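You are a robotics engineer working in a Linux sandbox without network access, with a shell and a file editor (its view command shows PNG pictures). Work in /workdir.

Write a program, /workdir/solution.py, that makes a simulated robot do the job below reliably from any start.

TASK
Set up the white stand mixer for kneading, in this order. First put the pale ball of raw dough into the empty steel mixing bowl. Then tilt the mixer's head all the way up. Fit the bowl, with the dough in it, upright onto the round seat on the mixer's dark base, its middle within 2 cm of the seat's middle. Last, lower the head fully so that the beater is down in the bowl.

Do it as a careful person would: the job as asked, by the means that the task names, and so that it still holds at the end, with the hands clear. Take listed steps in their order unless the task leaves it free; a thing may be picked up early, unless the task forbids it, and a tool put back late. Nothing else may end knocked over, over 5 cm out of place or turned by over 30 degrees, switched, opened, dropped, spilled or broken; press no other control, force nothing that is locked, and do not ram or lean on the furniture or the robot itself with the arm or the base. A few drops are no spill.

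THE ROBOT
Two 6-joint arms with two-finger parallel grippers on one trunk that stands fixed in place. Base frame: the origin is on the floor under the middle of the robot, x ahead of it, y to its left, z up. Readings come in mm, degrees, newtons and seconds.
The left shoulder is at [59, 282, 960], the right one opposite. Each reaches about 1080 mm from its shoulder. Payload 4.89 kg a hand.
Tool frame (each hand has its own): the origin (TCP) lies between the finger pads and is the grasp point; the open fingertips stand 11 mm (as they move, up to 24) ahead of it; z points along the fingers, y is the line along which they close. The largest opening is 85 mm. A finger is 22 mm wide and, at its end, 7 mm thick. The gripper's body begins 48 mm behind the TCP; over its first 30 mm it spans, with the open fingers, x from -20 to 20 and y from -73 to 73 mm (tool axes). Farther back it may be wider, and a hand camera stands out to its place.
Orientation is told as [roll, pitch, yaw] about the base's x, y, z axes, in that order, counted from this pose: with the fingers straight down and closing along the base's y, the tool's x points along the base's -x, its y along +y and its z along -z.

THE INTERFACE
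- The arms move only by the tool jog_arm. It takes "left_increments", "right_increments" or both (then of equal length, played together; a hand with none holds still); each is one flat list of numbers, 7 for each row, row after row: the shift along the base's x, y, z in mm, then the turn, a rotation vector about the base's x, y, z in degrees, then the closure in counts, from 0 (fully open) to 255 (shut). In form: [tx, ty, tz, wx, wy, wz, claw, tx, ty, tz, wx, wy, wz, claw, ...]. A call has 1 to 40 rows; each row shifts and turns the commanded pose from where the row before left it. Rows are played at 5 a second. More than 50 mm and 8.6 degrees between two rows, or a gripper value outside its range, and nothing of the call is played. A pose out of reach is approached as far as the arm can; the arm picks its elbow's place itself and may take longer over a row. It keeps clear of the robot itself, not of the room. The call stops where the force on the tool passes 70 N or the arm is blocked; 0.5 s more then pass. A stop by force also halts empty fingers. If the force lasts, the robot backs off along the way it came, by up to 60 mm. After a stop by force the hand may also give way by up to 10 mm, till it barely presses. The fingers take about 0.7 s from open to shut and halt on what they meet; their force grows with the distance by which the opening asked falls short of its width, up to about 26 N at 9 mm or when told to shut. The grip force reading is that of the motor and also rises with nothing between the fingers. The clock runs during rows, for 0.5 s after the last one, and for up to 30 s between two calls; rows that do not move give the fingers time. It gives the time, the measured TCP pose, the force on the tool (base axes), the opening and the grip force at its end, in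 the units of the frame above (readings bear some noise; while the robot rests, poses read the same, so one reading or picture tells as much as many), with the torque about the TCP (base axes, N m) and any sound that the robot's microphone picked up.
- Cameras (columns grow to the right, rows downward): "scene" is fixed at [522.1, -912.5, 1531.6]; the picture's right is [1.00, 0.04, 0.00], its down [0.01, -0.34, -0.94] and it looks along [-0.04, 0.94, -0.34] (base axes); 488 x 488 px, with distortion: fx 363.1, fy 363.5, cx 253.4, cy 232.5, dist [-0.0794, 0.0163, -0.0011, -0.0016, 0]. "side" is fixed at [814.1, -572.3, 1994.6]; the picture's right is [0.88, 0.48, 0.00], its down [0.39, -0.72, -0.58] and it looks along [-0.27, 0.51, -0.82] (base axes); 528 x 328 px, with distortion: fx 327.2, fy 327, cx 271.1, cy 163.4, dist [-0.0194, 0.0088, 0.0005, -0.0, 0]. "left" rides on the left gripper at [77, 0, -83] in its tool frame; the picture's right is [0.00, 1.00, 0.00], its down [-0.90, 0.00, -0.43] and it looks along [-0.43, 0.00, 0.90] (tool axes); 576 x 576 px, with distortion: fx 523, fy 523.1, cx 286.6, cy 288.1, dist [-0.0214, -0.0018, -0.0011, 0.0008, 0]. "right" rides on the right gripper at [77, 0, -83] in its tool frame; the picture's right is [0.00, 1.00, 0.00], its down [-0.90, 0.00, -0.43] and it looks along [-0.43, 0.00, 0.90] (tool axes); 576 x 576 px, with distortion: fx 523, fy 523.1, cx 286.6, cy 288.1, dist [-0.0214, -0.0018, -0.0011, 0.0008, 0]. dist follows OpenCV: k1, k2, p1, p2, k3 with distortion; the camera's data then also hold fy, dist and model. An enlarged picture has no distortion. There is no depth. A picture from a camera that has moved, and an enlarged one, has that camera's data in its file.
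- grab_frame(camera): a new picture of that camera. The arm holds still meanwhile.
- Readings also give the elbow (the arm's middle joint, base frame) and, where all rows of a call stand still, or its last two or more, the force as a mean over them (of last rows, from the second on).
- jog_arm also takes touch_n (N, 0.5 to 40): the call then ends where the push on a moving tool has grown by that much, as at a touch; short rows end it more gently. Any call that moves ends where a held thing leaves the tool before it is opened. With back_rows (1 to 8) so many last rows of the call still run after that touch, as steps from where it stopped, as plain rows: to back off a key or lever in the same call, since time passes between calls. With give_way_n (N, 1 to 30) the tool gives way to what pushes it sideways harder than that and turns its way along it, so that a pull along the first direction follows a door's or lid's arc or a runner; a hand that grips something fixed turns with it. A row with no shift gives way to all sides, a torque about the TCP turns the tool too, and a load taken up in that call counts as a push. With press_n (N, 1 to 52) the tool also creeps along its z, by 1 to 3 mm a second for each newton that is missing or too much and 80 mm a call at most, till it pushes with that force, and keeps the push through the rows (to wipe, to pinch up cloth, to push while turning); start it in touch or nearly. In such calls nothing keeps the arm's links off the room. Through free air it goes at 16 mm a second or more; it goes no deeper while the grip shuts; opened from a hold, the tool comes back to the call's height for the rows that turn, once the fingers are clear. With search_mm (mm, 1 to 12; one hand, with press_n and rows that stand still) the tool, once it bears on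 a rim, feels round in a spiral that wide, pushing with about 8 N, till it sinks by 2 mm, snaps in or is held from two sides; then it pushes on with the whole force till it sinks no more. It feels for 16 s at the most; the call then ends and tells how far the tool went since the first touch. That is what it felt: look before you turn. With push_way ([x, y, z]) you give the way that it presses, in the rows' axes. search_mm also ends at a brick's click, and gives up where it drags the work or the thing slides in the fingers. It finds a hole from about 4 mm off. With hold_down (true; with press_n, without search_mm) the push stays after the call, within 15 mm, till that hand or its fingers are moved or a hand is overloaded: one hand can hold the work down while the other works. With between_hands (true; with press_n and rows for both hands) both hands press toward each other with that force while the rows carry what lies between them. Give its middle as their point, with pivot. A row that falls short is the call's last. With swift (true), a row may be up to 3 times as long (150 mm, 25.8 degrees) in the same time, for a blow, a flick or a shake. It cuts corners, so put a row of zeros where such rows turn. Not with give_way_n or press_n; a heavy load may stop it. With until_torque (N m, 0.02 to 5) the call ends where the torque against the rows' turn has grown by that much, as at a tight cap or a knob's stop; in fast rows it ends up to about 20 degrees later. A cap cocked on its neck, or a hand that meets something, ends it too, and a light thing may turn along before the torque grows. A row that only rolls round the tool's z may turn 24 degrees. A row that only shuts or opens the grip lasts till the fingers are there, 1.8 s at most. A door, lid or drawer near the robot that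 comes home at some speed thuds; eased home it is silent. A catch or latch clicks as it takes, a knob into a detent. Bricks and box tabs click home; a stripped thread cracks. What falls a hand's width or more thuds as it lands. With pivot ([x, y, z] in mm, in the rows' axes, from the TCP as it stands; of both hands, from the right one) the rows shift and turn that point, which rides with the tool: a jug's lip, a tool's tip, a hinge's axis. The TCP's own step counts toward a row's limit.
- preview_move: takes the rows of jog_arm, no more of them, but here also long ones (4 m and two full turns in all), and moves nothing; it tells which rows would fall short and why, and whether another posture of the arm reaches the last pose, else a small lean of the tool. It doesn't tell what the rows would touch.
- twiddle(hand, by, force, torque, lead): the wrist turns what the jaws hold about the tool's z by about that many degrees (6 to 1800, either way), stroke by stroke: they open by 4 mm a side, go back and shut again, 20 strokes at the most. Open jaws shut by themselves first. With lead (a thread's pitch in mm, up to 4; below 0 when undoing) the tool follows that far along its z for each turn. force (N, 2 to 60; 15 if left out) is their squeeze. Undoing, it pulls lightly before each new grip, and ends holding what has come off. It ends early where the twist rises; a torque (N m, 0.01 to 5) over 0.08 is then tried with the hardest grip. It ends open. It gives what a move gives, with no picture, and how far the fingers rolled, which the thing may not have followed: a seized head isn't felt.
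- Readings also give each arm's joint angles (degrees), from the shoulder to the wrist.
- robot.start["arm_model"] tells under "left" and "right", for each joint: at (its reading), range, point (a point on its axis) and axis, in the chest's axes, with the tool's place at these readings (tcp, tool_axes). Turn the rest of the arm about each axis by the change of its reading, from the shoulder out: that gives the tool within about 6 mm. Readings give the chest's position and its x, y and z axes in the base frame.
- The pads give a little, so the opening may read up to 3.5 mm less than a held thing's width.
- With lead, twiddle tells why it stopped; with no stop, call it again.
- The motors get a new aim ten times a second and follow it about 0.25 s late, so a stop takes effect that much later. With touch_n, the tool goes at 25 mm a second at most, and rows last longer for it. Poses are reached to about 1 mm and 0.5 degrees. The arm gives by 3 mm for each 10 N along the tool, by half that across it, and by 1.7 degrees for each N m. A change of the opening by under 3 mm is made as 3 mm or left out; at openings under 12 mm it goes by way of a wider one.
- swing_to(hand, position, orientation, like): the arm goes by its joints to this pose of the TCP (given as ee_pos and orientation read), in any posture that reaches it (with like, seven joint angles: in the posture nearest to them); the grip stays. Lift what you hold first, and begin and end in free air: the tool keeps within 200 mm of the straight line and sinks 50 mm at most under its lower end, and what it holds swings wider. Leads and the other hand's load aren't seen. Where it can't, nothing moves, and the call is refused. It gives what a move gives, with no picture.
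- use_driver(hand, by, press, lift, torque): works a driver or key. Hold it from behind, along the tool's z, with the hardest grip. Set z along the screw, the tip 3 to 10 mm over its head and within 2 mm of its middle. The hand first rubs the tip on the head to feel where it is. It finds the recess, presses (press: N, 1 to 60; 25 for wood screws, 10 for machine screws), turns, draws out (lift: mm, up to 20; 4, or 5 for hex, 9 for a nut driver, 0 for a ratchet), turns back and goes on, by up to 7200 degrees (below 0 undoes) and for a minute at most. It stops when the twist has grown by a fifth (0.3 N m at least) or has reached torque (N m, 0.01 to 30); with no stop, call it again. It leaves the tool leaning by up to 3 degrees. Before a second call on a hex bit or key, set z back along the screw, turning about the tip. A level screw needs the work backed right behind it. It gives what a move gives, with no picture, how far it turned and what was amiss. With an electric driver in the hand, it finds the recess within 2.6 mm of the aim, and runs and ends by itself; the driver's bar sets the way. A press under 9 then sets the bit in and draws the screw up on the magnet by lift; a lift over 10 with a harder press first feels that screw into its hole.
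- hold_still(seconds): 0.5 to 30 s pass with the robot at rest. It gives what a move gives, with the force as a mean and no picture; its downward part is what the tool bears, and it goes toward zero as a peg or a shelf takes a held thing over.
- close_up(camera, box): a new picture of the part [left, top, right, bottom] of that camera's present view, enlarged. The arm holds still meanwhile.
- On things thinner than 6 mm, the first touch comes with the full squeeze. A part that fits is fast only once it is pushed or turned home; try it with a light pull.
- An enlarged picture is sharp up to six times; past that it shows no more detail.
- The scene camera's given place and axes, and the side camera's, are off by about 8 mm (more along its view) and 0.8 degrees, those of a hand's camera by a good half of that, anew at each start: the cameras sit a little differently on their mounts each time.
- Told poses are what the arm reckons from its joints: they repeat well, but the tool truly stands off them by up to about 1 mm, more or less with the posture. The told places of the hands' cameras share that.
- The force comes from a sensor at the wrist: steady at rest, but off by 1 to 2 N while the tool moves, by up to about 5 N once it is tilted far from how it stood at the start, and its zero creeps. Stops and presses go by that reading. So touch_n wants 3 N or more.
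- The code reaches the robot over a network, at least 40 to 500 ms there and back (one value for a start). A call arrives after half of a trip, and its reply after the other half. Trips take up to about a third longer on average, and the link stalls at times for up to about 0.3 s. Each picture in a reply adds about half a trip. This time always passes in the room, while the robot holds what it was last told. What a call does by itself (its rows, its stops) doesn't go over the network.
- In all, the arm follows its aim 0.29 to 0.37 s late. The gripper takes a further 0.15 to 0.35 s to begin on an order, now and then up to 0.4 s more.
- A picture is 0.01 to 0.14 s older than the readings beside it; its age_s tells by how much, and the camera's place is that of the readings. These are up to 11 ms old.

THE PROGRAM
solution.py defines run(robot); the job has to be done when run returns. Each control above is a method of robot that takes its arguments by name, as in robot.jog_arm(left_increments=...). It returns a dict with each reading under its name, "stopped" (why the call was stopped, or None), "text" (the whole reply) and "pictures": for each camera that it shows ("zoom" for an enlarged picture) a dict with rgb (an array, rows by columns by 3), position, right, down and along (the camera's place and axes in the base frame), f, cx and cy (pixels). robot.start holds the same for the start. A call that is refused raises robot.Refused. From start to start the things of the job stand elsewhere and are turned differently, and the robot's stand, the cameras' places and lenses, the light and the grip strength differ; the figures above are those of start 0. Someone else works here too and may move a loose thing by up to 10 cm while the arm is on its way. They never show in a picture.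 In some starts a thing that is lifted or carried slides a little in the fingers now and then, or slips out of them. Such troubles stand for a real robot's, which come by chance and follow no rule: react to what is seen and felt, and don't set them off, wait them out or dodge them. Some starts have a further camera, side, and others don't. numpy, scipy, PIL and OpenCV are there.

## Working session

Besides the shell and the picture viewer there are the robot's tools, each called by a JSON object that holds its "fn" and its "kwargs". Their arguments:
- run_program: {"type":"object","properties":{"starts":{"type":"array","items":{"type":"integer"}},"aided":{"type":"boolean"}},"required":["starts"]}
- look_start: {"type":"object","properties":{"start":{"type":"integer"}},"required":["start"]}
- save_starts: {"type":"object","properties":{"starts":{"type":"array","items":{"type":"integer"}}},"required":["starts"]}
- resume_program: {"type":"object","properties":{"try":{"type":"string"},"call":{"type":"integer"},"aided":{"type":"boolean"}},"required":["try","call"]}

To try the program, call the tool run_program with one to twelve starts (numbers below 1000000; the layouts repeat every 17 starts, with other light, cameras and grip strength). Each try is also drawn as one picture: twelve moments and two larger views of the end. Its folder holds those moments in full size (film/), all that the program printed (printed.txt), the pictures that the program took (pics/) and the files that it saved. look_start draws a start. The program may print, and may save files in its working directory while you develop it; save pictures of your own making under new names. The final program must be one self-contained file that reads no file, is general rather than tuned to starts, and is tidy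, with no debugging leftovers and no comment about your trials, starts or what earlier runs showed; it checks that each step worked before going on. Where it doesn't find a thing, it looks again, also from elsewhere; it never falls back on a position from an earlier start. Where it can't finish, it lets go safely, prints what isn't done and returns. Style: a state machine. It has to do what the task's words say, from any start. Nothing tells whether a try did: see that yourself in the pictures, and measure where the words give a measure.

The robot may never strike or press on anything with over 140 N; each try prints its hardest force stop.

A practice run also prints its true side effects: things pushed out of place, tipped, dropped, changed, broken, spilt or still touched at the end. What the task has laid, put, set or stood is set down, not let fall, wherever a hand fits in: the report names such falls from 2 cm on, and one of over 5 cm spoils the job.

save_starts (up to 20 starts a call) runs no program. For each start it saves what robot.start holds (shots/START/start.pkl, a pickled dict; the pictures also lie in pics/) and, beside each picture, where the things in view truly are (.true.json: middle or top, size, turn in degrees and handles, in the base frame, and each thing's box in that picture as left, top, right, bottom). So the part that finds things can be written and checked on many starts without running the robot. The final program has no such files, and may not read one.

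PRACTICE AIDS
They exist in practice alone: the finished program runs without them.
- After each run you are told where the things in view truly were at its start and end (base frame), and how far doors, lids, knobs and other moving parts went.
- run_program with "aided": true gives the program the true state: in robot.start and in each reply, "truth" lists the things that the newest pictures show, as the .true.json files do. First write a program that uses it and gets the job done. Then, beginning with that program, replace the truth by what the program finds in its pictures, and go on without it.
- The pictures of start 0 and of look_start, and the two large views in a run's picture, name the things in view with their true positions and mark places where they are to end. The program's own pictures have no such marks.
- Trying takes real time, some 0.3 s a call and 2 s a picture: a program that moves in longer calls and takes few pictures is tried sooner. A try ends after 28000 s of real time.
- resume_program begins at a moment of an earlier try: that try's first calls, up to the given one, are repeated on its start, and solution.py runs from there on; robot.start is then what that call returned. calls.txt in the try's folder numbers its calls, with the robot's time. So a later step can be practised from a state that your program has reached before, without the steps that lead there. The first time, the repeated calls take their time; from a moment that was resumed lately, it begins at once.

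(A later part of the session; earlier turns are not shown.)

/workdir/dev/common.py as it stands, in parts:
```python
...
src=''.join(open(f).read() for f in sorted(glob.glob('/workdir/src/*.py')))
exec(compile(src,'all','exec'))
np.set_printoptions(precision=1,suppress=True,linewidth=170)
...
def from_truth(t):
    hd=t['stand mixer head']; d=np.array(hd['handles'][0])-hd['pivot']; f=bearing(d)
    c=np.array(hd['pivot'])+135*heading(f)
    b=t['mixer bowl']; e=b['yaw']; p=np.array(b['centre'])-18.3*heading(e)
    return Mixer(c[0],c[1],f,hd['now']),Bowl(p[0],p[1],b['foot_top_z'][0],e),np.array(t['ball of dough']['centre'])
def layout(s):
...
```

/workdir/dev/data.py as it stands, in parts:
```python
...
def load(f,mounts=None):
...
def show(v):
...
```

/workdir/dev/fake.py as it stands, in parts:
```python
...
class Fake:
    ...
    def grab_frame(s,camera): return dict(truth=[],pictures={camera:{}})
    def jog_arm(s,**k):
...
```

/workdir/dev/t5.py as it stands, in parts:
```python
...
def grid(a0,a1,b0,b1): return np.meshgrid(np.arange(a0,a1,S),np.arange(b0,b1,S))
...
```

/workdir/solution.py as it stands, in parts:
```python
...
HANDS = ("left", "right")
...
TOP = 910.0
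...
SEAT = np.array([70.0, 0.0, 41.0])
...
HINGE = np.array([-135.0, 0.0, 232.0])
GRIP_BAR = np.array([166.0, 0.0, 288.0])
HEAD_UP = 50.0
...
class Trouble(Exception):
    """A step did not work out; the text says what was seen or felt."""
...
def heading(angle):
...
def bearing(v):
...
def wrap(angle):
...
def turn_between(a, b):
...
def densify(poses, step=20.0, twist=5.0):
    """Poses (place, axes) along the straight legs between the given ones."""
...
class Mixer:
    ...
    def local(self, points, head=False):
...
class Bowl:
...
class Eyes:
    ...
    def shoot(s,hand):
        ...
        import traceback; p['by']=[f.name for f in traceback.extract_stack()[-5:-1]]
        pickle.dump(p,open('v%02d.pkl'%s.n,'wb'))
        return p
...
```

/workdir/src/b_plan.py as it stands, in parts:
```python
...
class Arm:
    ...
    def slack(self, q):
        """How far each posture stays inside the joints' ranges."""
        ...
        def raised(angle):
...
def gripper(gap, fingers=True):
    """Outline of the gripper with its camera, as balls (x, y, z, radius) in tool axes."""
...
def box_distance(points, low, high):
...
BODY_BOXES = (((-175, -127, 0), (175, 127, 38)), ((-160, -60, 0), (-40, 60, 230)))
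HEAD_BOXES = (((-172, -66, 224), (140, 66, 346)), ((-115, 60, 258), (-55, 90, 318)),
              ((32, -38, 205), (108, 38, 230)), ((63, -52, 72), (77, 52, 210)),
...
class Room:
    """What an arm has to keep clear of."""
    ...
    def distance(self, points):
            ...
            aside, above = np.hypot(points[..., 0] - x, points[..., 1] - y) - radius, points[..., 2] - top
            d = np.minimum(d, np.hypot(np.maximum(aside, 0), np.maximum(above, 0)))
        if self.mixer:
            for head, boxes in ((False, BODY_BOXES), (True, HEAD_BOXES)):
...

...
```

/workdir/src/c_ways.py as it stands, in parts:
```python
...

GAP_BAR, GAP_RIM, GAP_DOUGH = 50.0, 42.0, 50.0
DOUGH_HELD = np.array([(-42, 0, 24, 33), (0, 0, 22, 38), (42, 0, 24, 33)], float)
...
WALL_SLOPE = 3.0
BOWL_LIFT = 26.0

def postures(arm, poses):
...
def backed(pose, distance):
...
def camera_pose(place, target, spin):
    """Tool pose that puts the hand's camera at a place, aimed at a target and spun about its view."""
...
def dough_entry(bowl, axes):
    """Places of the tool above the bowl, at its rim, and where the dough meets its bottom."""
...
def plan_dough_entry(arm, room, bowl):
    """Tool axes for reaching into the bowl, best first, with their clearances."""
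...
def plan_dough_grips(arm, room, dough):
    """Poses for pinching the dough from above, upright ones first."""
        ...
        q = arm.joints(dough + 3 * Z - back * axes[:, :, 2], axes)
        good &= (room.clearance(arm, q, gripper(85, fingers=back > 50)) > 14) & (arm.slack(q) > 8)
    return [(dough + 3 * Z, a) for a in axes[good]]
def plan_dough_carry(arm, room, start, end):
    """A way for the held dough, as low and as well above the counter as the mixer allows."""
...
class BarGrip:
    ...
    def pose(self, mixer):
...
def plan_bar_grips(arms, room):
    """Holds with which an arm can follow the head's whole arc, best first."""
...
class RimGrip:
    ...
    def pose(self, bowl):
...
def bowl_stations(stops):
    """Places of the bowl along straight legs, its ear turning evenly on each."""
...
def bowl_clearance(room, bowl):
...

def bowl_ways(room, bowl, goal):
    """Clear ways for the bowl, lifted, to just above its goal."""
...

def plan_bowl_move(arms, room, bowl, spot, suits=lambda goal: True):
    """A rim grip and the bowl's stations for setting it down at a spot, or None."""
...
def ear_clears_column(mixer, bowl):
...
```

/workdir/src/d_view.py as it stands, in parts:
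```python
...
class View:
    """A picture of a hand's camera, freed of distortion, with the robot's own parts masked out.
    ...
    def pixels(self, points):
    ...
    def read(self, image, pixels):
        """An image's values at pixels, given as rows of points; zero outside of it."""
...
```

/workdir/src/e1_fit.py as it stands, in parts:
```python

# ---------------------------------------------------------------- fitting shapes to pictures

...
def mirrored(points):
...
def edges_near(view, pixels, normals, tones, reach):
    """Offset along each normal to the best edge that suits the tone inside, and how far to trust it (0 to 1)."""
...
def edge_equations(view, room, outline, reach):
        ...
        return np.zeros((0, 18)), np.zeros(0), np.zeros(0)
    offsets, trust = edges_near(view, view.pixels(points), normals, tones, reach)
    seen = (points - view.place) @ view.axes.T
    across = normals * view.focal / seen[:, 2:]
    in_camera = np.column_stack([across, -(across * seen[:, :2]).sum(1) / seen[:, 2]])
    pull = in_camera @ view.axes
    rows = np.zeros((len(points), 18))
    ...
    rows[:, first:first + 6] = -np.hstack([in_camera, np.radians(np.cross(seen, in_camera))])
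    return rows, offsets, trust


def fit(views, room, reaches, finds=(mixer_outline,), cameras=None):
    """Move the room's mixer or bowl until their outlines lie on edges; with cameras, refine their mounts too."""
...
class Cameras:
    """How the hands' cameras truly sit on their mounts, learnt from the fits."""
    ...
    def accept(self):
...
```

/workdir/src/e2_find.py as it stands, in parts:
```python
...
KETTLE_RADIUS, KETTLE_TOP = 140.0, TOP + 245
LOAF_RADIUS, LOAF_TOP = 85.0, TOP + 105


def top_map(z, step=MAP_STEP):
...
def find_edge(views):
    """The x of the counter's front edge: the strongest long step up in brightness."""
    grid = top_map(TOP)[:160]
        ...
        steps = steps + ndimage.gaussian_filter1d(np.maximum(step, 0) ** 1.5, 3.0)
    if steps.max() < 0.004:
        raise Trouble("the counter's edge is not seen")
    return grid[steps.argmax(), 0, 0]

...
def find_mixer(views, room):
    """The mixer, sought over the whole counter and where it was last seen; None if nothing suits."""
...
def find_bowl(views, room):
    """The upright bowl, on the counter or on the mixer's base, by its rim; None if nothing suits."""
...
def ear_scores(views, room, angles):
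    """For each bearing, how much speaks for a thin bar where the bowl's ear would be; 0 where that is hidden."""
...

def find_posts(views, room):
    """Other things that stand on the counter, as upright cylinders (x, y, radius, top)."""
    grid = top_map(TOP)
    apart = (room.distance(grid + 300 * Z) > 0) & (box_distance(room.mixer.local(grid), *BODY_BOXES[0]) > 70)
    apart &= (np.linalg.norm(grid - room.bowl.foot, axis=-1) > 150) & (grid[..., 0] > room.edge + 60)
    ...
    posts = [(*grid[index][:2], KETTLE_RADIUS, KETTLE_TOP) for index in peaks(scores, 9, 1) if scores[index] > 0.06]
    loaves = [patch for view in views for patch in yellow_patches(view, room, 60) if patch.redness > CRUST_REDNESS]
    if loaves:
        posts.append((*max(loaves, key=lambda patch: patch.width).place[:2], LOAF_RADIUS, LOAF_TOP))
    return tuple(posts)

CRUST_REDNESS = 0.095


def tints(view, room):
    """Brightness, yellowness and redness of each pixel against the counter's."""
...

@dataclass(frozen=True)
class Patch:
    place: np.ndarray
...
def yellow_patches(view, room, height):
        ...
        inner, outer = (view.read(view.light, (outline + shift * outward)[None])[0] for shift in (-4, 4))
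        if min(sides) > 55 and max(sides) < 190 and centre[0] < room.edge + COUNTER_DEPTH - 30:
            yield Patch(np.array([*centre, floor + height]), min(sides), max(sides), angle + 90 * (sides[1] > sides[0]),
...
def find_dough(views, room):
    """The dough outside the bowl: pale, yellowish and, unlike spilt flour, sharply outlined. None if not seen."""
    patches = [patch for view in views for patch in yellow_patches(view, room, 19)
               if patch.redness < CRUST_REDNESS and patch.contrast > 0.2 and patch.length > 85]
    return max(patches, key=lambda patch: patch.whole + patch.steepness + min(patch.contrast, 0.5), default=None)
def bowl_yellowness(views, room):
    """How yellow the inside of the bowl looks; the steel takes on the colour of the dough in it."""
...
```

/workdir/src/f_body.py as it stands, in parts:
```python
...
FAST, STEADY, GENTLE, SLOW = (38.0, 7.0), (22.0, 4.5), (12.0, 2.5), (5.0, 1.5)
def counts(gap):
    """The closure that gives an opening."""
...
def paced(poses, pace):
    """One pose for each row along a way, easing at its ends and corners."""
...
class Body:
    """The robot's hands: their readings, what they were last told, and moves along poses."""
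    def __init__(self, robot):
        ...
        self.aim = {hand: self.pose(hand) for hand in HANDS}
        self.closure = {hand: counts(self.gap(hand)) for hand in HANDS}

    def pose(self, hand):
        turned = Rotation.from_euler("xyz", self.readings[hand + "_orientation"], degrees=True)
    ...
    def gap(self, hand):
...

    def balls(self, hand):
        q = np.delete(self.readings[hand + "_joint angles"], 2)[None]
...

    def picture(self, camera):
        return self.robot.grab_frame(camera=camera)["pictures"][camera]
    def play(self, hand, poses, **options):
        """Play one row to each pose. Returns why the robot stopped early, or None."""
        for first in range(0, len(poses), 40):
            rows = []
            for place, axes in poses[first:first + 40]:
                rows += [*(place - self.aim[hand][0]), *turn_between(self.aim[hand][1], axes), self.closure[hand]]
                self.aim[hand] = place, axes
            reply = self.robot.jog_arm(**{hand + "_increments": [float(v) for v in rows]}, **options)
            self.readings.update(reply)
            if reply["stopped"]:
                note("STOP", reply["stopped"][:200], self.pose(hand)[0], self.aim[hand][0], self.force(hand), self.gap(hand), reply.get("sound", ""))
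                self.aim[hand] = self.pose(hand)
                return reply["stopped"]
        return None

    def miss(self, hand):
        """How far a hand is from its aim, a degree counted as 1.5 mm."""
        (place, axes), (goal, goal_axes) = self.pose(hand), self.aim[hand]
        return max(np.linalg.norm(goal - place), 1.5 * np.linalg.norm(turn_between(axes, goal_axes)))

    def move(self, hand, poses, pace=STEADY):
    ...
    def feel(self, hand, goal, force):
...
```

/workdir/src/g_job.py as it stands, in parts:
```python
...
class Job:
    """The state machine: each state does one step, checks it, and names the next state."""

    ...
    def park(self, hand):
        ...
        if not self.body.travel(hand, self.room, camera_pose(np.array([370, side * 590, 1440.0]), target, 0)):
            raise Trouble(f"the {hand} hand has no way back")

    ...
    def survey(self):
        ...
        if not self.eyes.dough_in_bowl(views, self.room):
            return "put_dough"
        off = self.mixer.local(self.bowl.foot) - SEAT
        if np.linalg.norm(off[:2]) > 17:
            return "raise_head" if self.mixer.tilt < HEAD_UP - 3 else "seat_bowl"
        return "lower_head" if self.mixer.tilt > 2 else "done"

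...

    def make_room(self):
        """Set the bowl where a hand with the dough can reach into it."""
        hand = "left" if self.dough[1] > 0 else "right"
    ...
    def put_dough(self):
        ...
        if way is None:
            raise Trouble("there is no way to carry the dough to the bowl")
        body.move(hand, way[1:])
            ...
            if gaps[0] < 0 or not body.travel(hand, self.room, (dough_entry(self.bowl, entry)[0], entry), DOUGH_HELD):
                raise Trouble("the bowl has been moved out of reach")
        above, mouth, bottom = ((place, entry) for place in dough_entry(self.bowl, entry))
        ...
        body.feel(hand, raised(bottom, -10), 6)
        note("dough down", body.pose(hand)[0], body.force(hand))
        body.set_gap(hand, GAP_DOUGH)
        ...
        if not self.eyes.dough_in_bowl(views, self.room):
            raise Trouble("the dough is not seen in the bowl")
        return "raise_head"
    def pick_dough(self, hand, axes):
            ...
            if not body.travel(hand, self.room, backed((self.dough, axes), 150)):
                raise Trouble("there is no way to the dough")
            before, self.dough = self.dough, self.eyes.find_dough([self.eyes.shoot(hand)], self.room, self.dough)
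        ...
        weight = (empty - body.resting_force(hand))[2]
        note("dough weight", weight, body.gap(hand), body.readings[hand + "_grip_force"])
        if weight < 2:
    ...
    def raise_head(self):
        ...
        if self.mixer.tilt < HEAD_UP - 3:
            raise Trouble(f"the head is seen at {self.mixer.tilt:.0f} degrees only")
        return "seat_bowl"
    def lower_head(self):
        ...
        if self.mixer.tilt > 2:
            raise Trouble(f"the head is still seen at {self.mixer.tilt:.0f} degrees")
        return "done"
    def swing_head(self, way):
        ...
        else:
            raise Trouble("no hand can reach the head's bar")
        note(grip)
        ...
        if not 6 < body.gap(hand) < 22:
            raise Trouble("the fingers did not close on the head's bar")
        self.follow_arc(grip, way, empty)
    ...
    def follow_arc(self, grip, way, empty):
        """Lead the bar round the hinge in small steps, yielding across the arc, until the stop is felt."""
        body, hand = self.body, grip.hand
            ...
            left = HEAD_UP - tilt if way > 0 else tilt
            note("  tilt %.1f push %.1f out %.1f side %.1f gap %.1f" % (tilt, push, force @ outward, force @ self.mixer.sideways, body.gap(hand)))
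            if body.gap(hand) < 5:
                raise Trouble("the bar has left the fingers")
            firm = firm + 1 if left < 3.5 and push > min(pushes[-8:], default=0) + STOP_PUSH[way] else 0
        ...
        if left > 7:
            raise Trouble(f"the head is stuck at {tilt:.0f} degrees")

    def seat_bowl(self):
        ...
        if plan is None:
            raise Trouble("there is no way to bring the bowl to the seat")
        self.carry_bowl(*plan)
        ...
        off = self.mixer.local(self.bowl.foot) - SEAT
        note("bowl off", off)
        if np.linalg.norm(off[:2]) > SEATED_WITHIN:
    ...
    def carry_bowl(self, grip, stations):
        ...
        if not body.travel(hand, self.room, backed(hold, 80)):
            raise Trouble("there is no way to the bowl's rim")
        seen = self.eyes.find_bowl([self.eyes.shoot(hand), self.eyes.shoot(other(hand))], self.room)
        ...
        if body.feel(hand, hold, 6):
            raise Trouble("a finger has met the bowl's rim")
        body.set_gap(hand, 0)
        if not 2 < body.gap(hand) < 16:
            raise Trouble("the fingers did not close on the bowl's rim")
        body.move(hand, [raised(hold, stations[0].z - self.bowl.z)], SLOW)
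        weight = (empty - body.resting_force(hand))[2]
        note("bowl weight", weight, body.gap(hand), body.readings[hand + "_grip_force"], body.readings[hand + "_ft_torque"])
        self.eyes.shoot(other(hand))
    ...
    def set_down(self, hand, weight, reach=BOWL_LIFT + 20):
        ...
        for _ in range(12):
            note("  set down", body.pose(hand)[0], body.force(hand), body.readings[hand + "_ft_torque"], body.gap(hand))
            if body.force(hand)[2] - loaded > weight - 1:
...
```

```bash
cd /workdir; cp src/g_job.py dev/g_job_aided.py; cat > src/g_scene.py <<'E'


# ---------------------------------------------------------------- looking

UNSEEN_ROOM = Room(edge=500.0, posts=((5540.0, 0.0, 5000.0, 1300.0),))

# Rounds of the left camera's place, target and spin for a survey; the right camera's are mirrored.
SURVEY_ROUNDS = ((((400, 300, 1530), (720, 330, 930), 0), ((400, 330, 1540), (830, 30, 1020), 30)),
                 (((420, 190, 1590), (740, 60, 930), 0), ((420, 520, 1520), (860, 330, 950), 20)),
                 (((330, 220, 1440), (900, 120, 1000), 0), ((380, 420, 1560), (620, 120, 920), 45)))

# Rounds of the left and right camera's side, rise and distance as seen from a thing.
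MIXER_STANCES = (((135, 35, 620), (215, 35, 620)), ((165, 25, 560), (245, 45, 620)))
BOWL_STANCES = (((130, 86, 400), (240, 50, 440)), ((100, 55, 420), (200, 80, 420)), ((170, 50, 450), (270, 60, 450)))


class Scene:
    """What the robot knows of the things on the counter, and its ways of looking at them."""

    def __init__(self, body):
        self.body = body
        self.cameras = Cameras()
        self.room = UNSEEN_ROOM
        self.dough = None
        self.dough_in_bowl = False

    def know(self, **things):
        self.room = replace(self.room, **things)

    def off_seat(self):
        return np.linalg.norm((self.room.bowl.foot - self.room.mixer.place(SEAT))[:2])

    def shoot(self, hand):
        return View(self.body.picture(hand), hand, self.body.gap(hand), self.body.balls(other(hand)),
                    self.cameras.mounts[HANDS.index(hand)])

    def aim_camera(self, hand, target, side, rise, distance):
        """Bring a hand's camera as near as may be to a stance, aimed at a target. Returns whether it got there."""
        options = sorted(itertools.product(range(-90, 91, 15), (0, -10, 10, -20, 20, -30), (0, -60, 60, 130, 200),
                                           (0, -35, 35, -90, 90, -135, 135)),
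                         key=lambda o: (abs(o[0]) * math.cos(math.radians(rise)) + 1.5 * abs(o[1])
                                        + 0.2 * abs(o[2]) + 0.25 * abs(o[3])))[:1200]
        poses = []
        for more_side, more_rise, farther, spin in options:
            up = math.radians(min(rise + more_rise, 88))
            place = target + (distance + farther) * (math.cos(up) * heading(side + more_side) + math.sin(up) * Z)
            poses.append(camera_pose(place, target, spin))
        arm = self.body.arms[hand]
        q = postures(arm, poses)
        good = (self.body.room_for(hand, self.room).clearance(arm, q, gripper(OPEN)) > 45) & (arm.slack(q) > 8)
        self.body.set_gap(hand, OPEN)
        return any(self.body.travel(hand, self.room, poses[index]) for index in np.flatnonzero(good)[:60:10])

    def rounds_of_views(self, target, stances):
        """More and more pictures of a target, two at a time; the hand that is farther out moves first."""
        views = []
        for pair in stances:
            for hand in sorted(HANDS, key=lambda h: -self.body.pose(h)[0][0]):
                if self.aim_camera(hand, target, *pair[HANDS.index(hand)]):
                    views.append(self.shoot(hand))
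            if views:
                yield views

    def park(self, hand, target):
        """Take a hand out of the other's way, its camera on a target."""
        place = np.array([370.0, 590.0, 1440.0]) * self.body.arms[hand].mirror
        self.body.set_gap(hand, OPEN)
        if not any(self.body.travel(hand, self.room, camera_pose(place, target, spin)) for spin in (0, 30, -30)):
            raise Trouble(f"the {hand} hand has no way back")

    def settle(self, views, *finds):
        self.room = fit(views, self.room, (7, 5, 4, 4), finds, self.cameras)
        self.cameras.accept()
        note("settled", self.room, self.cameras.mounts)

    def survey(self):
        """Find everything anew."""
        views = []
        for stances in SURVEY_ROUNDS:
            for hand in sorted(HANDS, key=lambda h: -self.body.pose(h)[0][0]):
                mirror = self.body.arms[hand].mirror
                self.body.set_gap(hand, OPEN)
                for place, target, spin in stances:
                    if self.body.travel(hand, self.room, camera_pose(place * mirror, target * mirror, spin * mirror[1])):
                        views.append(self.shoot(hand))
            missing = self.read_survey(views)
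            if not missing:
                return
        raise Trouble(f"the {missing} is not seen")

    def read_survey(self, views):
        """Take in what the views of a survey show. Returns the first thing that they lack, or None."""
        edge = find_edge(views) if self.room is UNSEEN_ROOM else self.room.edge
        if edge is None:
            return "counter"
        mixer = find_mixer(views, replace(self.room, edge=edge))
        if mixer is None:
            return "mixer"
        bowl = find_bowl(views, replace(self.room, edge=edge, mixer=mixer))
        if bowl is None:
            return "bowl"
        self.room = Room(edge, mixer, bowl)
        self.settle(views, mixer_outline, rim_outline)
        self.know(posts=find_posts(views, self.room))
        self.know(bowl=replace(self.room.bowl, ear=find_ear(views, self.room)[0]))
        self.dough = find_dough(views, self.room)
        self.dough_in_bowl = bowl_yellowness(views, self.room) > DOUGH_TINT or (self.dough_in_bowl and not self.dough)
        note("survey", self.room, self.dough, self.dough_in_bowl)
        return None if self.dough or self.dough_in_bowl else "dough"

    def look_at_mixer(self, with_bowl=False):
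        """Find the mixer and its head's tilt anew, and, if asked, the bowl on it."""
        mixer = self.room.mixer
        for views in self.rounds_of_views(mixer.place(np.array([40, 0, 170 + 1.2 * mixer.tilt])), MIXER_STANCES):
            mixer = find_mixer(views, self.room)
            bowl = mixer and find_bowl(views, replace(self.room, mixer=mixer)) if with_bowl else self.room.bowl
            if mixer and bowl:
                self.know(mixer=mixer, bowl=bowl)
                self.settle(views, *(mixer_outline, rim_outline)[:1 + with_bowl])
                return
        raise Trouble("the mixer or its bowl is not seen")

    def look_at_bowl(self, with_ear=False):
        """Find the bowl anew from above, see whether the dough is in it and, if asked, where its ear is."""
        seen = False
        for views in self.rounds_of_views(self.room.bowl.foot + 110 * Z, BOWL_STANCES):
            bowl = find_bowl(views, self.room)
            if bowl:
                seen = True
                self.know(bowl=bowl)
                self.settle(views, rim_outline)
                self.dough_in_bowl = bowl_yellowness(views, self.room) > DOUGH_TINT
                ear, sure = find_ear(views, self.room)
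                note("ear", ear, sure, "yellow", bowl_yellowness(views, self.room) * 100)
                if sure or with_ear:
                    self.know(bowl=replace(self.room.bowl, ear=ear))
                if sure or not with_ear:
                    return
        if not seen:
            raise Trouble("the bowl is not seen")

    def check_mixer(self, views):
        """Make sure that the views do not show the mixer somewhere else than it is thought to be."""
        before, now = self.room.mixer, find_mixer(views, self.room)
        note("check mixer", now and np.array(astuple(now)) - astuple(before))
        if now and max(np.linalg.norm(now.place(spot) - before.place(spot)) for spot in (SEAT, HINGE)) > 14:
            self.know(mixer=now)
            raise Trouble("the mixer has been moved")

    def follow_bowl(self, views, hand):
        """Find the bowl in the views, or else with a free hand's camera. Returns how far it has moved."""
        before, bowl = self.room.bowl, find_bowl(views, self.room)
        for pair in BOWL_STANCES[1:]:
            if not bowl and self.aim_camera(hand, before.foot + 110 * Z, *pair[HANDS.index(hand)]):
                bowl = find_bowl([self.shoot(hand)], self.room)
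        if not bowl:
            raise Trouble("the bowl is not seen")
        self.know(bowl=bowl)
        note("follow bowl", self.room, bowl.foot - before.foot)
        return np.linalg.norm(bowl.foot - before.foot)
E
cat > src/h_job.py <<'E'


# ---------------------------------------------------------------- the job

BAR_RADIUS = float(np.linalg.norm(GRIP_BAR - HINGE))
BAR_RISE = math.degrees(math.asin((GRIP_BAR - HINGE)[2] / BAR_RADIUS))
UP, DOWN = +1, -1

# Pushed harder than this at its upper stop, the mixer would tip; at the lower one the dough has to yield.
STOP_PUSH = {UP: 8.0, DOWN: 20.0}
TILT_WITHIN = 2.5

# The beater drags the bowl back a little as it comes down, so the bowl is set ahead of the seat's middle.
SEAT_AIM = SEAT + 3 * X
WELL_SEATED, SEATED = 11.0, 16.0

MAX_STEPS, MAX_TROUBLES = 40, 8


@dataclass
class Load:
    """Something that a hand has taken up: the opening that frees it, and its weight."""
    hand: str
    gap: float
    weight: float = 0.0


class Job:
    """The state machine: each state does one step, checks it, and names the next state."""

    def __init__(self, robot):
        self.robot = robot
        self.body = Body(robot)
        self.scene = Scene(self.body)
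        self.load = None
        self.seatings = 0

    @property
    def room(self):
        return self.scene.room

    @property
    def mixer(self):
        return self.room.mixer

    @property
    def bowl(self):
        return self.room.bowl

    def run(self):
        state, troubles = "survey", 0
        for _ in range(MAX_STEPS):
            note("STATE", state, self.body.readings["time"])
            try:
                state = getattr(self, state)()
            except (Trouble, self.robot.Refused) as trouble:
                print(f"{state}: {trouble}")
                note("TROUBLE", str(trouble)[:200], self.body.readings["time"])
                troubles += 1
                self.let_go()
                state = "survey"
            if state == "done":
                print("Done: the dough is in the bowl, the bowl on its seat and the head down.")
                return
            if troubles == MAX_TROUBLES:
                break
        print("Not done:", ", ".join(self.steps_left()) or "checking the result")

    def steps_left(self):
        """The steps that are still to do, in their order, by what was last seen."""
        if not self.scene.dough_in_bowl:
            return ["put_dough", "raise_head", "seat_bowl", "lower_head"]
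        if self.scene.off_seat() > SEATED:
            return ["raise_head"] * int(self.mixer.tilt < HEAD_UP - TILT_WITHIN) + ["seat_bowl", "lower_head"]
        return ["lower_head"] * int(self.mixer.tilt > TILT_WITHIN)

    def next_step(self):
        return (self.steps_left() + ["done"])[0]

    # -- states

    def survey(self):
        self.scene.survey()
        return self.next_step()

    def put_dough(self):
        plan = plan_dough_move(self.body.arms, self.room, self.scene.dough)
        if plan is None:
            return "make_room"
        hand, axes, entry = plan
        self.scene.park(other(hand), self.bowl.foot + 100 * Z)
        if not self.pick_dough(hand, axes):
            return "put_dough"
        self.bring_dough(hand, entry)
        self.scene.look_at_bowl()
        if not self.scene.dough_in_bowl:
            raise Trouble("the dough is not seen in the bowl")
        return self.next_step()

    def make_room(self):
        """Set the bowl where a hand with the dough can reach into it."""
        self.scene.look_at_bowl(with_ear=True)
        plan = plan_room_making(self.body.arms, self.room, self.scene.dough)
        if plan is None:
            raise Trouble("there is no way to bring the dough into the bowl")
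        self.carry_bowl(*plan)
        return "survey"

    def raise_head(self):
        self.scene.look_at_mixer()
        self.swing_head(UP)
        self.scene.look_at_mixer()
        if self.mixer.tilt < HEAD_UP - TILT_WITHIN:
            raise Trouble(f"the head is seen at {self.mixer.tilt:.0f} degrees only")
        return "seat_bowl"

    def seat_bowl(self):
        if self.scene.off_seat() > 3 * SEATED:
            self.scene.look_at_bowl(with_ear=True)
        plan = plan_bowl_move(self.body.arms, self.room, self.bowl, self.mixer.place(SEAT_AIM),
                              lambda goal: ear_clears_column(self.mixer, goal))
        if plan is None:
            raise Trouble("there is no way to bring the bowl to the seat")
        self.carry_bowl(*plan)
        self.seatings += 1
        self.scene.look_at_mixer(with_bowl=True)
        note("bowl off", self.mixer.local(self.bowl.foot) - SEAT)
        if self.scene.off_seat() > WELL_SEATED and self.seatings < 3:
            return "seat_bowl"
        return self.next_step()

    def lower_head(self):
        self.swing_head(DOWN)
        self.scene.look_at_mixer(with_bowl=True)
        note("bowl off", self.mixer.local(self.bowl.foot) - SEAT)
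        if self.mixer.tilt > TILT_WITHIN:
            raise Trouble(f"the head is still seen at {self.mixer.tilt:.0f} degrees")
        return self.next_step()

    # -- the dough

    def pick_dough(self, hand, axes):
        """Pinch the dough and lift it. Returns False, with nothing touched, if it is seen to have moved."""
        body, scene = self.body, self.scene
        body.set_gap(hand, OPEN)
        if not body.travel(hand, self.room, backed((scene.dough.place, axes), 150)):
            raise Trouble("there is no way to the dough")
        before, seen = scene.dough, find_dough([scene.shoot(hand)], self.room)
        note("dough near", seen)
        if seen is None or not seen.whole:
            raise Trouble("the dough is not seen under the hand")
        scene.dough = seen
        if np.linalg.norm(seen.place - before.place) > 15:
            return False
        grip = (seen.place + 3 * Z, axes)
        body.move(hand, [backed(grip, 50)])
        empty = body.resting_force(hand)
        body.feel(hand, grip, 22)
        self.take(hand, PINCH, GAP_DOUGH)
        body.move(hand, [backed(grip, 30), raised(grip, 80)], GENTLE)
        self.weigh(empty, "dough")
        return True

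    def bring_dough(self, hand, entry):
        """Carry the dough to the bowl and lay it on the bowl's bottom."""
        body, scene, arm = self.body, self.scene, self.body.arms[hand]
        way = plan_dough_carry(arm, self.room, body.aim[hand], (dough_entry(self.bowl, entry)[0], entry))
        if way is None:
            raise Trouble("there is no way to carry the dough to the bowl")
        body.move(hand, way[1:])
        for _ in range(3):
            if scene.follow_bowl([scene.shoot(other(hand))], other(hand)) < 12:
                break
            entries, gaps = plan_dough_entry(arm, self.room, self.bowl)
            entry = entries[0]
            if gaps[0] < 3 or not body.travel(hand, self.room, (dough_entry(self.bowl, entry)[0], entry), DOUGH_HELD):
                raise Trouble("the bowl has been moved out of reach")
        if not body.holds(hand):
            raise Trouble("the dough has left the fingers")
        above, mouth, bottom = ((place, entry) for place in dough_entry(self.bowl, entry))
        body.move(hand, [above, mouth], GENTLE)
        body.feel(hand, raised(bottom, -10), 6)
        note("dough down", body.pose(hand)[0], body.force(hand))
        self.release()
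        body.move(hand, [mouth, above], GENTLE)

    # -- the head

    def swing_head(self, way):
        """Take the head by its bar and bring it to its upper or lower stop."""
        body, scene = self.body, self.scene
        for grip in plan_bar_grips(body.arms, self.room)[:12]:
            hand = grip.hand
            scene.park(other(hand), self.mixer.place(150 * Z))
            body.set_gap(hand, GAP_BAR)
            if body.travel(hand, self.room, backed(grip.pose(self.mixer), 90)):
                break
        else:
            raise Trouble("no hand can reach the head's bar")
        note(grip)
        scene.check_mixer([scene.shoot(h) for h in HANDS])
        hold = grip.pose(self.mixer)
        body.move(hand, [backed(hold, 45)])
        empty = body.resting_force(hand)
        if body.feel(hand, hold, 6):
            body.move(hand, [backed(body.aim[hand], 4)], SLOW)
        body.set_gap(hand, 0)
        if not 6 < body.gap(hand) < 22:
            raise Trouble("the fingers did not close on the head's bar")
        self.follow_arc(grip, way, empty)
        body.set_gap(hand, GAP_BAR)
        body.move(hand, [backed(body.aim[hand], 30), backed(body.aim[hand], 90)], GENTLE)

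    def follow_arc(self, grip, way, empty):
        """Lead the bar round the hinge in small steps, yielding across the arc, until the stop is felt."""
        body, hand = self.body, grip.hand
        pushes, firm = [], 0
        for _ in range(120):
            bar = body.pose(hand)[0] - grip.pose(self.mixer)[0] + self.mixer.place(GRIP_BAR, head=True)
            rise = math.asin(np.clip((bar[2] - TOP - HINGE[2]) / BAR_RADIUS, -1, 1))
            tilt = math.degrees(rise) - BAR_RISE
            self.scene.know(mixer=replace(self.mixer, tilt=float(np.clip(tilt, 0, HEAD_UP))))
            if body.gap(hand) < 5:
                raise Trouble("the bar has left the fingers")
            outward = math.cos(rise) * self.mixer.forward + math.sin(rise) * Z
            onward = way * np.cross(outward, self.mixer.sideways)
            force = body.force(hand) - empty
            push, left = -force @ onward, HEAD_UP - tilt if way == UP else tilt
            note("  tilt %.1f push %.1f out %.1f side %.1f gap %.1f" % (tilt, push, force @ outward, force @ self.mixer.sideways, body.gap(hand)))
            firm = firm + 1 if left < 3.5 and push > min(pushes[-8:], default=0) + STOP_PUSH[way] else 0
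            if firm == 2 or left < -2.5 or push > 48:
                break
            pushes.append(push)
            step = 9.0 if left > 5.5 and push < 30 else 2.5
            shift = (step * onward + np.clip(force @ outward / 6, -4, 4) * outward
                     + np.clip(force @ self.mixer.sideways / 10, -2, 2) * self.mixer.sideways)
            ahead = replace(self.mixer, tilt=self.mixer.tilt + way * math.degrees(step / BAR_RADIUS))
            body.play(hand, densify([body.aim[hand], (body.aim[hand][0] + shift, grip.pose(ahead)[1])], 3.5)[1:])
        body.ease_off(hand, empty)
        if left > 5:
            raise Trouble(f"the head is stuck at {tilt:.0f} degrees")

    # -- the bowl

    def carry_bowl(self, grip, stations):
        """Pinch the bowl's rim, take it along the stations and set it down at the last."""
        body, scene, hand = self.body, self.scene, grip.hand
        note(grip, stations[-1])
        scene.park(other(hand), (stations[0].foot + stations[-1].foot) / 2 + 100 * Z)
        body.set_gap(hand, GAP_RIM)
        if not body.travel(hand, self.room, backed(grip.pose(self.bowl), 80)):
            raise Trouble("there is no way to the bowl's rim")
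        views = [scene.shoot(h) for h in HANDS]
        scene.check_mixer(views)
        if scene.follow_bowl(views, other(hand)) > 12:
            raise Trouble("the bowl has been moved")
        hold = grip.pose(self.bowl)
        body.move(hand, [backed(hold, 50)])
        empty = body.resting_force(hand)
        if body.feel(hand, hold, 6):
            raise Trouble("a finger has met the bowl's rim")
        self.take(hand, 0, GAP_RIM)
        if not 2 < body.gap(hand) < 16:
            raise Trouble("the fingers did not close on the bowl's rim")
        body.move(hand, [raised(hold, stations[1].z - stations[0].z)], SLOW)
        self.weigh(empty, "bowl")
        body.move(hand, [grip.pose(station) for station in stations[2:-1]], GENTLE)
        if not body.holds(hand):
            raise Trouble("the bowl has left the fingers")
        scene.know(bowl=stations[-2])
        scene.check_mixer([scene.shoot(other(hand))])
        if not self.set_down(stations[-2].z - stations[-1].z + 15):
            raise Trouble("the bowl finds nothing to stand on")
        self.release()
        scene.know(bowl=stations[-1])
        body.move(hand, [backed(body.aim[hand], 65)], GENTLE)

    # -- holding and letting go

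    def take(self, hand, gap, freeing_gap):
        self.body.set_gap(hand, gap)
        self.body.resting_force(hand)
        self.body.trail[hand] = []
        self.load = Load(hand, freeing_gap)

    def weigh(self, empty, name):
        hand = self.load.hand
        self.load.weight = (empty - self.body.resting_force(hand))[2]
        note(name, "weight", self.load.weight, self.body.gap(hand), self.body.readings[hand + "_grip_force"], self.body.readings[hand + "_ft_torque"])
        if self.load.weight < 1.5 or not self.body.holds(hand):
            raise Trouble(f"the {name} did not come up with the fingers")

    def set_down(self, reach):
        """Lower the load, by no more than reach, until its weight is off the hand. Returns whether it is."""
        body, hand = self.body, self.load.hand
        loaded = body.resting_force(hand)[2]
        if not body.feel(hand, raised(body.aim[hand], -reach), 4):
            return False
        for _ in range(16):
            if body.force(hand)[2] - loaded > self.load.weight - 1:
                break
            body.play(hand, [raised(body.aim[hand], -1.5)])
        note("  set down", _, body.pose(hand)[0], body.force(hand), body.readings[hand + "_ft_torque"], body.gap(hand))
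        return True

    def release(self):
        self.body.set_gap(self.load.hand, self.load.gap)
        self.load = None

    def let_go(self):
        """After a trouble: put a load back where it was taken, open the hands and draw them back."""
        body = self.body
        if self.load and body.holds(self.load.hand):
            hand = self.load.hand
            way_back = body.trail[hand][::-1]
            way_back = [pose for pose in way_back if np.linalg.norm(pose[0] - way_back[-1][0]) > 18]
            if way_back:
                body.play(hand, paced([body.aim[hand], *way_back], GENTLE)[1:])
                self.set_down(body.aim[hand][0][2] - TOP)
        if self.load:
            self.release()
        for hand in HANDS:
            if body.closure[hand] > counts(GAP_RIM):
                body.set_gap(hand, GAP_RIM)
            if body.closure[hand] > counts(OPEN) or body.clearance(hand, self.room) < 30:
                body.feel(hand, backed(body.aim[hand], 70), 10)


def run(robot):
    Job(robot).run()
E
rm src/g_job.py
python - <<'E'
s=open('/workdir/src/f_body.py').read()
s=s.replace("""        self.closure = {hand: counts(self.gap(hand)) for hand in HANDS}
""","""        self.closure = {hand: counts(self.gap(hand)) for hand in HANDS}
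        self.trail = {hand: [] for hand in HANDS}
""")
a=s.index("    def balls(self, hand):"); b=s.index("    def picture(")
s=s[:a]+'''    def holds(self, hand):
        return self.gap(hand) > 2 and self.readings[hand + "_grip_force"] > 2.5

    def balls(self, hand):
        q = np.delete(self.readings[hand + "_joint angles"], 2)[None]
        centres, radii = self.arms[hand].balls(q, gripper(self.gap(hand)))
        return centres[0], radii

    def clearance(self, hand, room):
        centres, radii = self.balls(hand)
        return (room.distance(centres) - radii).min()

'''+s[b:]
a=s.index("        for first in range(0, len(poses), 40):"); b=s.index("    def miss(")
s=s[:a]+'''        for first in range(0, len(poses), 40):
            batch = poses[first:first + 40]
            rows = [float(value) for (p, a), (q, b) in zip([self.aim[hand], *batch], batch)
                    for value in (*(q - p), *turn_between(a, b), self.closure[hand])]
            self.readings.update(self.robot.jog_arm(**{hand + "_increments": rows}, **options))
            stop = self.readings["stopped"]
            if stop:
                note("STOP", stop[:60] if "as much as" in stop else stop, self.pose(hand)[0], batch[-1][0], self.force(hand), self.gap(hand))
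                reached = np.argmin([np.linalg.norm(place - self.pose(hand)[0]) for place, _ in batch])
                batch = [*batch[:reached], self.pose(hand)]
            self.aim[hand] = batch[-1]
            self.trail[hand] += batch
            if stop:
                return stop
        return None

'''+s[b:]
open('/workdir/src/f_body.py','w').write(s)

s=open('/workdir/src/b_plan.py').read()
s=s.replace("d = np.minimum(d, np.hypot(np.maximum(aside, 0), np.maximum(above, 0)))","d = np.minimum(d, np.hypot(np.maximum(aside, 0), np.maximum(above, 0))\n                           + np.minimum(np.maximum(aside, above), 0))")
s=s.replace("HEAD_BOXES = (((-172, -66, 224), (140, 66, 346))","HEAD_BOXES = (((-172, -66, 224), (140, 66, 348))")
open('/workdir/src/b_plan.py','w').write(s)

s=open('/workdir/src/c_ways.py').read()
s=s.replace("GAP_BAR, GAP_RIM, GAP_DOUGH = 50.0, 42.0, 50.0","OPEN, GAP_BAR, GAP_RIM, GAP_DOUGH, PINCH = 85.0, 50.0, 42.0, 50.0, 17.0")
s=s.replace("gripper(85, fingers=back > 50)","gripper(OPEN, fingers=back > 50)")
s=s.replace("BOWL_LIFT = 26.0","BOWL_LIFT = 28.0")
a=s.index("@dataclass(frozen=True)\nclass BarGrip")
s=s[:a]+'''def hands_by_nearness(arms, place):
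    return sorted(arms, key=lambda hand: np.linalg.norm(arms[hand].base * arms[hand].mirror - place))


def plan_dough_move(arms, room, dough):
    """The hand, and its axes at the dough and in the bowl, for putting the dough in; None if there is no way."""
    for hand in hands_by_nearness(arms, dough.place):
        arm = arms[hand]
        entries, gaps = plan_dough_entry(arm, room, room.bowl)
        grips = plan_dough_grips(arm, room, dough.place)
        if gaps[0] < 6 or not grips:
            continue
        awkward = np.array([8 * math.degrees(math.acos(min(1, -axes[2, 2])))
                            + 2 * max(dough.length - dough.width - 20, 0) * abs(axes[:, 1] @ heading(dough.lengthwise))
                            for _, axes in grips])
        for entry in entries[gaps > gaps[0] - 3][:24:6]:
            end = (dough_entry(room.bowl, entry)[0], entry)
            rolls = postures(arm, [end, *grips])[:, 5]
            for index in np.argsort(np.abs(rolls[1:] - rolls[0]) + awkward)[:2]:
                if plan_dough_carry(arm, room, raised(grips[index], 80), end):
                    return hand, grips[index][1], entry
    return None


'''+s[a:]
a=s.index("def bowl_ways("); b=s.index("def plan_bowl_move(")
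s=s[:a]+'''def carrying_height(mixer, bowl):
    """The bowl is carried low over the counter, and rises as it nears the mixer's base."""
    apart = box_distance(mixer.local(bowl.foot) * [1, 1, 0], *BODY_BOXES[0])
    return TOP + BOWL_LIFT + SEAT[2] * np.clip((150 - apart) / 70, 0, 1)


def bowl_ways(room, bowl, goal):
    """Clear ways for the bowl to its goal, as stations; all but the first and the last are lifted."""
    if np.hypot(bowl.x - goal.x, bowl.y - goal.y) < 60:
        options = [[bowl, goal]]
    else:
        toward = bearing(bowl.foot - goal.foot)
        options = [[bowl, Bowl(*(goal.foot + reach * heading(toward + swerve)), goal.ear), goal]
                   for swerve, reach in itertools.product((0, 25, -25, 50, -50, 75, -75), (110, 190))]
    for stops in options:
        lifted = [replace(station, z=carrying_height(room.mixer, station)) for station in bowl_stations(stops)]
        ends = lifted[0], lifted[-1]
        least = min(bowl_clearance(room, end) for end in ends) - 2
        far = [min(np.linalg.norm(station.foot - end.foot) for end in ends) for station in lifted]
        if all(bowl_clearance(room, station) > min(20, least + 0.1 * d) and station.x > min(room.edge + 40, bowl.x - 1)
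               for station, d in zip(lifted, far)):
            yield [bowl, *lifted, goal]


'''+s[b:]
s+='''

def plan_room_making(arms, room, dough):
    """A rim grip and stations that take the bowl to where the hand with the dough fits in, or None."""
    arm = arms[hands_by_nearness(arms, dough.place)[0]]
    spots = [replace(room.bowl, x=room.edge + inset, y=room.bowl.y + shift, z=TOP)
             for inset in (75, 100, 140) for shift in range(-180, 181, 30)]
    spots = [spot for spot in spots if bowl_clearance(room, replace(spot, ear=90)) > 20
             and np.linalg.norm(spot.foot - room.bowl.foot) > 15 and np.linalg.norm(spot.foot - dough.place) > 220
             and box_distance(room.mixer.local(spot.foot), *BODY_BOXES[0]) > 95]
    gaps = [min(11, plan_dough_entry(arm, room, spot)[1][0]) for spot in spots]
    ranked = sorted(zip(gaps, spots), key=lambda o: 0.02 * np.linalg.norm(o[1].foot - room.bowl.foot) - o[0])
    plans = (plan_bowl_move(arms, room, room.bowl, spot.foot) for gap, spot in ranked[:5] if gap > 7)
    return next(filter(None, plans), None)
'''
open('/workdir/src/c_ways.py','w').write(s)

s=open('/workdir/src/e2_find.py').read()
s=s.replace('''    if steps.max() < 0.004:
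        raise Trouble("the counter's edge is not seen")
    return grid[steps.argmax(), 0, 0]''','''    return grid[steps.argmax(), 0, 0] if np.max(steps) > 0.004 else None''')
s=s.replace('"""The x of the counter\'s front edge: the strongest long step up in brightness."""','"""The x of the counter\'s front edge, the strongest long step up in brightness; None if there is none."""')
s=s.replace("CRUST_REDNESS = 0.095\n\n\n","")
s=s.replace("LOAF_RADIUS, LOAF_TOP = 85.0, TOP + 105\n","LOAF_RADIUS, LOAF_TOP = 85.0, TOP + 105\nCRUST_REDNESS, DOUGH_TINT = 0.095, 0.05\n")
s=s.replace("def find_posts(",'''def find_ear(views, room):
    """The bearing of the bowl's ear, and whether the views leave no doubt of it."""
    angles = np.arange(-180, 180, 3.0)
    scores = ear_scores(views, room, angles)
    best = scores.argmax()
    rival = scores[np.abs(wrap(angles - angles[best])) > 20].max()
    return angles[best], scores[best] > max(0.8, rival + 0.8)


def find_posts(''')
s=s.replace("if patch.redness > CRUST_REDNESS]","\n              if patch.redness > CRUST_REDNESS and patch.place[0] > room.edge + 60]").replace("room, 60) \n","room, 60)\n")
s=s.replace("if min(sides) > 55 and max(sides) < 190 and centre[0]","if min(sides) > 55 and centre[0]")
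s=s.replace("patch.contrast > 0.2 and patch.length > 85]","patch.contrast > 0.2 and 85 < patch.length < 200]")
s=s.replace("max(loaves, key=lambda patch: patch.width)","max(loaves, key=lambda patch: patch.steepness)")
s=s.replace("apart = (room.distance(grid + 300 * Z) > 0) & (box_distance(room.mixer.local(grid), *BODY_BOXES[0]) > 70)","apart = box_distance(room.mixer.local(grid), *BODY_BOXES[0]) > 70")
open('/workdir/src/e2_find.py','w').write(s)

s=open('/workdir/src/e1_fit.py').read()
s=s.replace("""    offsets, trust = edges_near(view, view.pixels(points), normals, tones, reach)
    seen = (points - view.place) @ view.axes.T
""","""    seen = (points - view.place) @ view.axes.T
    nearness = np.clip(450 / np.median(seen[:, 2]), 1, 3)
    offsets, trust = edges_near(view, view.pixels(points), normals, tones, round(reach * nearness))
""").replace("    return rows, offsets, trust\n","    return rows / nearness, offsets / nearness, trust\n")
open('/workdir/src/e1_fit.py','w').write(s)
E
cat > dev/patch.py <<'E'

import pickle,traceback
np.set_printoptions(precision=1,suppress=True,linewidth=200)
_T={}; _N=[0]
def _true():
    t=_T; hd=t['stand mixer head']; f=bearing(np.array(hd['handles'][0])-hd['pivot']); c=np.array(hd['pivot'])+135*heading(f)
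    b=t['mixer bowl']; p=np.array(b['centre']); e=bearing(np.array(b['handles'][0])-p); p=p-18.3*heading(e)
    return Mixer(c[0],c[1],f,hd['now']),Bowl(p[0],p[1],p[2]-75,e),np.array(t['ball of dough']['centre'])
def _f(x):
    if isinstance(x,(float,np.floating)): return round(float(x),1)
    if isinstance(x,Bowl): return np.array(astuple(x))
    if isinstance(x,Room):
        if not _T: return f'{np.array(astuple(x.mixer))} {np.array(astuple(x.bowl))}'
        m,b,d=_true(); return f'err m{wrap(np.array(astuple(x.mixer))-astuple(m))} b{wrap(np.array(astuple(x.bowl))-astuple(b))}'
    if isinstance(x,Patch): return f'dough {x.place-(_true()[2] if _T else 0)} {x.width:.0f}x{x.length:.0f} c{x.contrast:.2f} r{x.redness:.2f} {x.whole}'
    if isinstance(x,np.ndarray) and x.shape==(2,6): return ''
    return x
def note(*a):
    try: print(*[_f(x) for x in a],file=open('log.txt','a'))
    except Exception as e: print('note failed',repr(e),file=open('log.txt','a'))
def _picture(s,camera):
    rep=s.robot.grab_frame(camera=camera); _N[0]+=1
    for t in (s.robot.start.get('truth',[]) if _N[0]==1 else [])+rep.get('truth',[]):
        k=t['name']+('_top' if 'top' in t else ''); o=_T.get(k); _T[k]=t
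        if o and k in('ball of dough','mixer bowl','stand mixer','kettle') and np.linalg.norm(np.array(o['centre'])-t['centre'])>12: note('   moved',k,o['centre'],t['centre'],t.get('yaw'),t.get('tilt'),'shot',_N[0])
    p=dict(rep['pictures'][camera]); p.update(hand=camera,truth=dict(_T),fresh=[t['name'] for t in rep.get('truth',[])],readings={k:v for k,v in s.readings.items() if k not in('pictures','truth')},n=_N[0],by=[f.name for f in traceback.extract_stack()[-6:-2] if f.name!='<listcomp>'])
    pickle.dump(p,open('v%02d.pkl'%_N[0],'wb')); return p
Body.picture=_picture
_run=run
def run(robot):
    try: _run(robot)
    except Exception: note('CRASH',traceback.format_exc()[-900:])
E
cat > dev/build.sh <<'E'
cd /workdir
if [ "$1" = final ]; then cat src/*.py | grep -v '^ *note(' > solution.py; else cat src/*.py dev/patch.py > solution.py; fi
python -m py_compile solution.py
E
sed -i "s/^exec(compile(src,'all','exec'))/exec(compile(src,'all','exec')); note=lambda *a:None/" dev/common.py
sh dev/build.sh; python -m pyflakes solution.py 2>&1 | head; wc -l solution.py
```

```text
python3.13: No module named pyflakes
1813 solution.py
```

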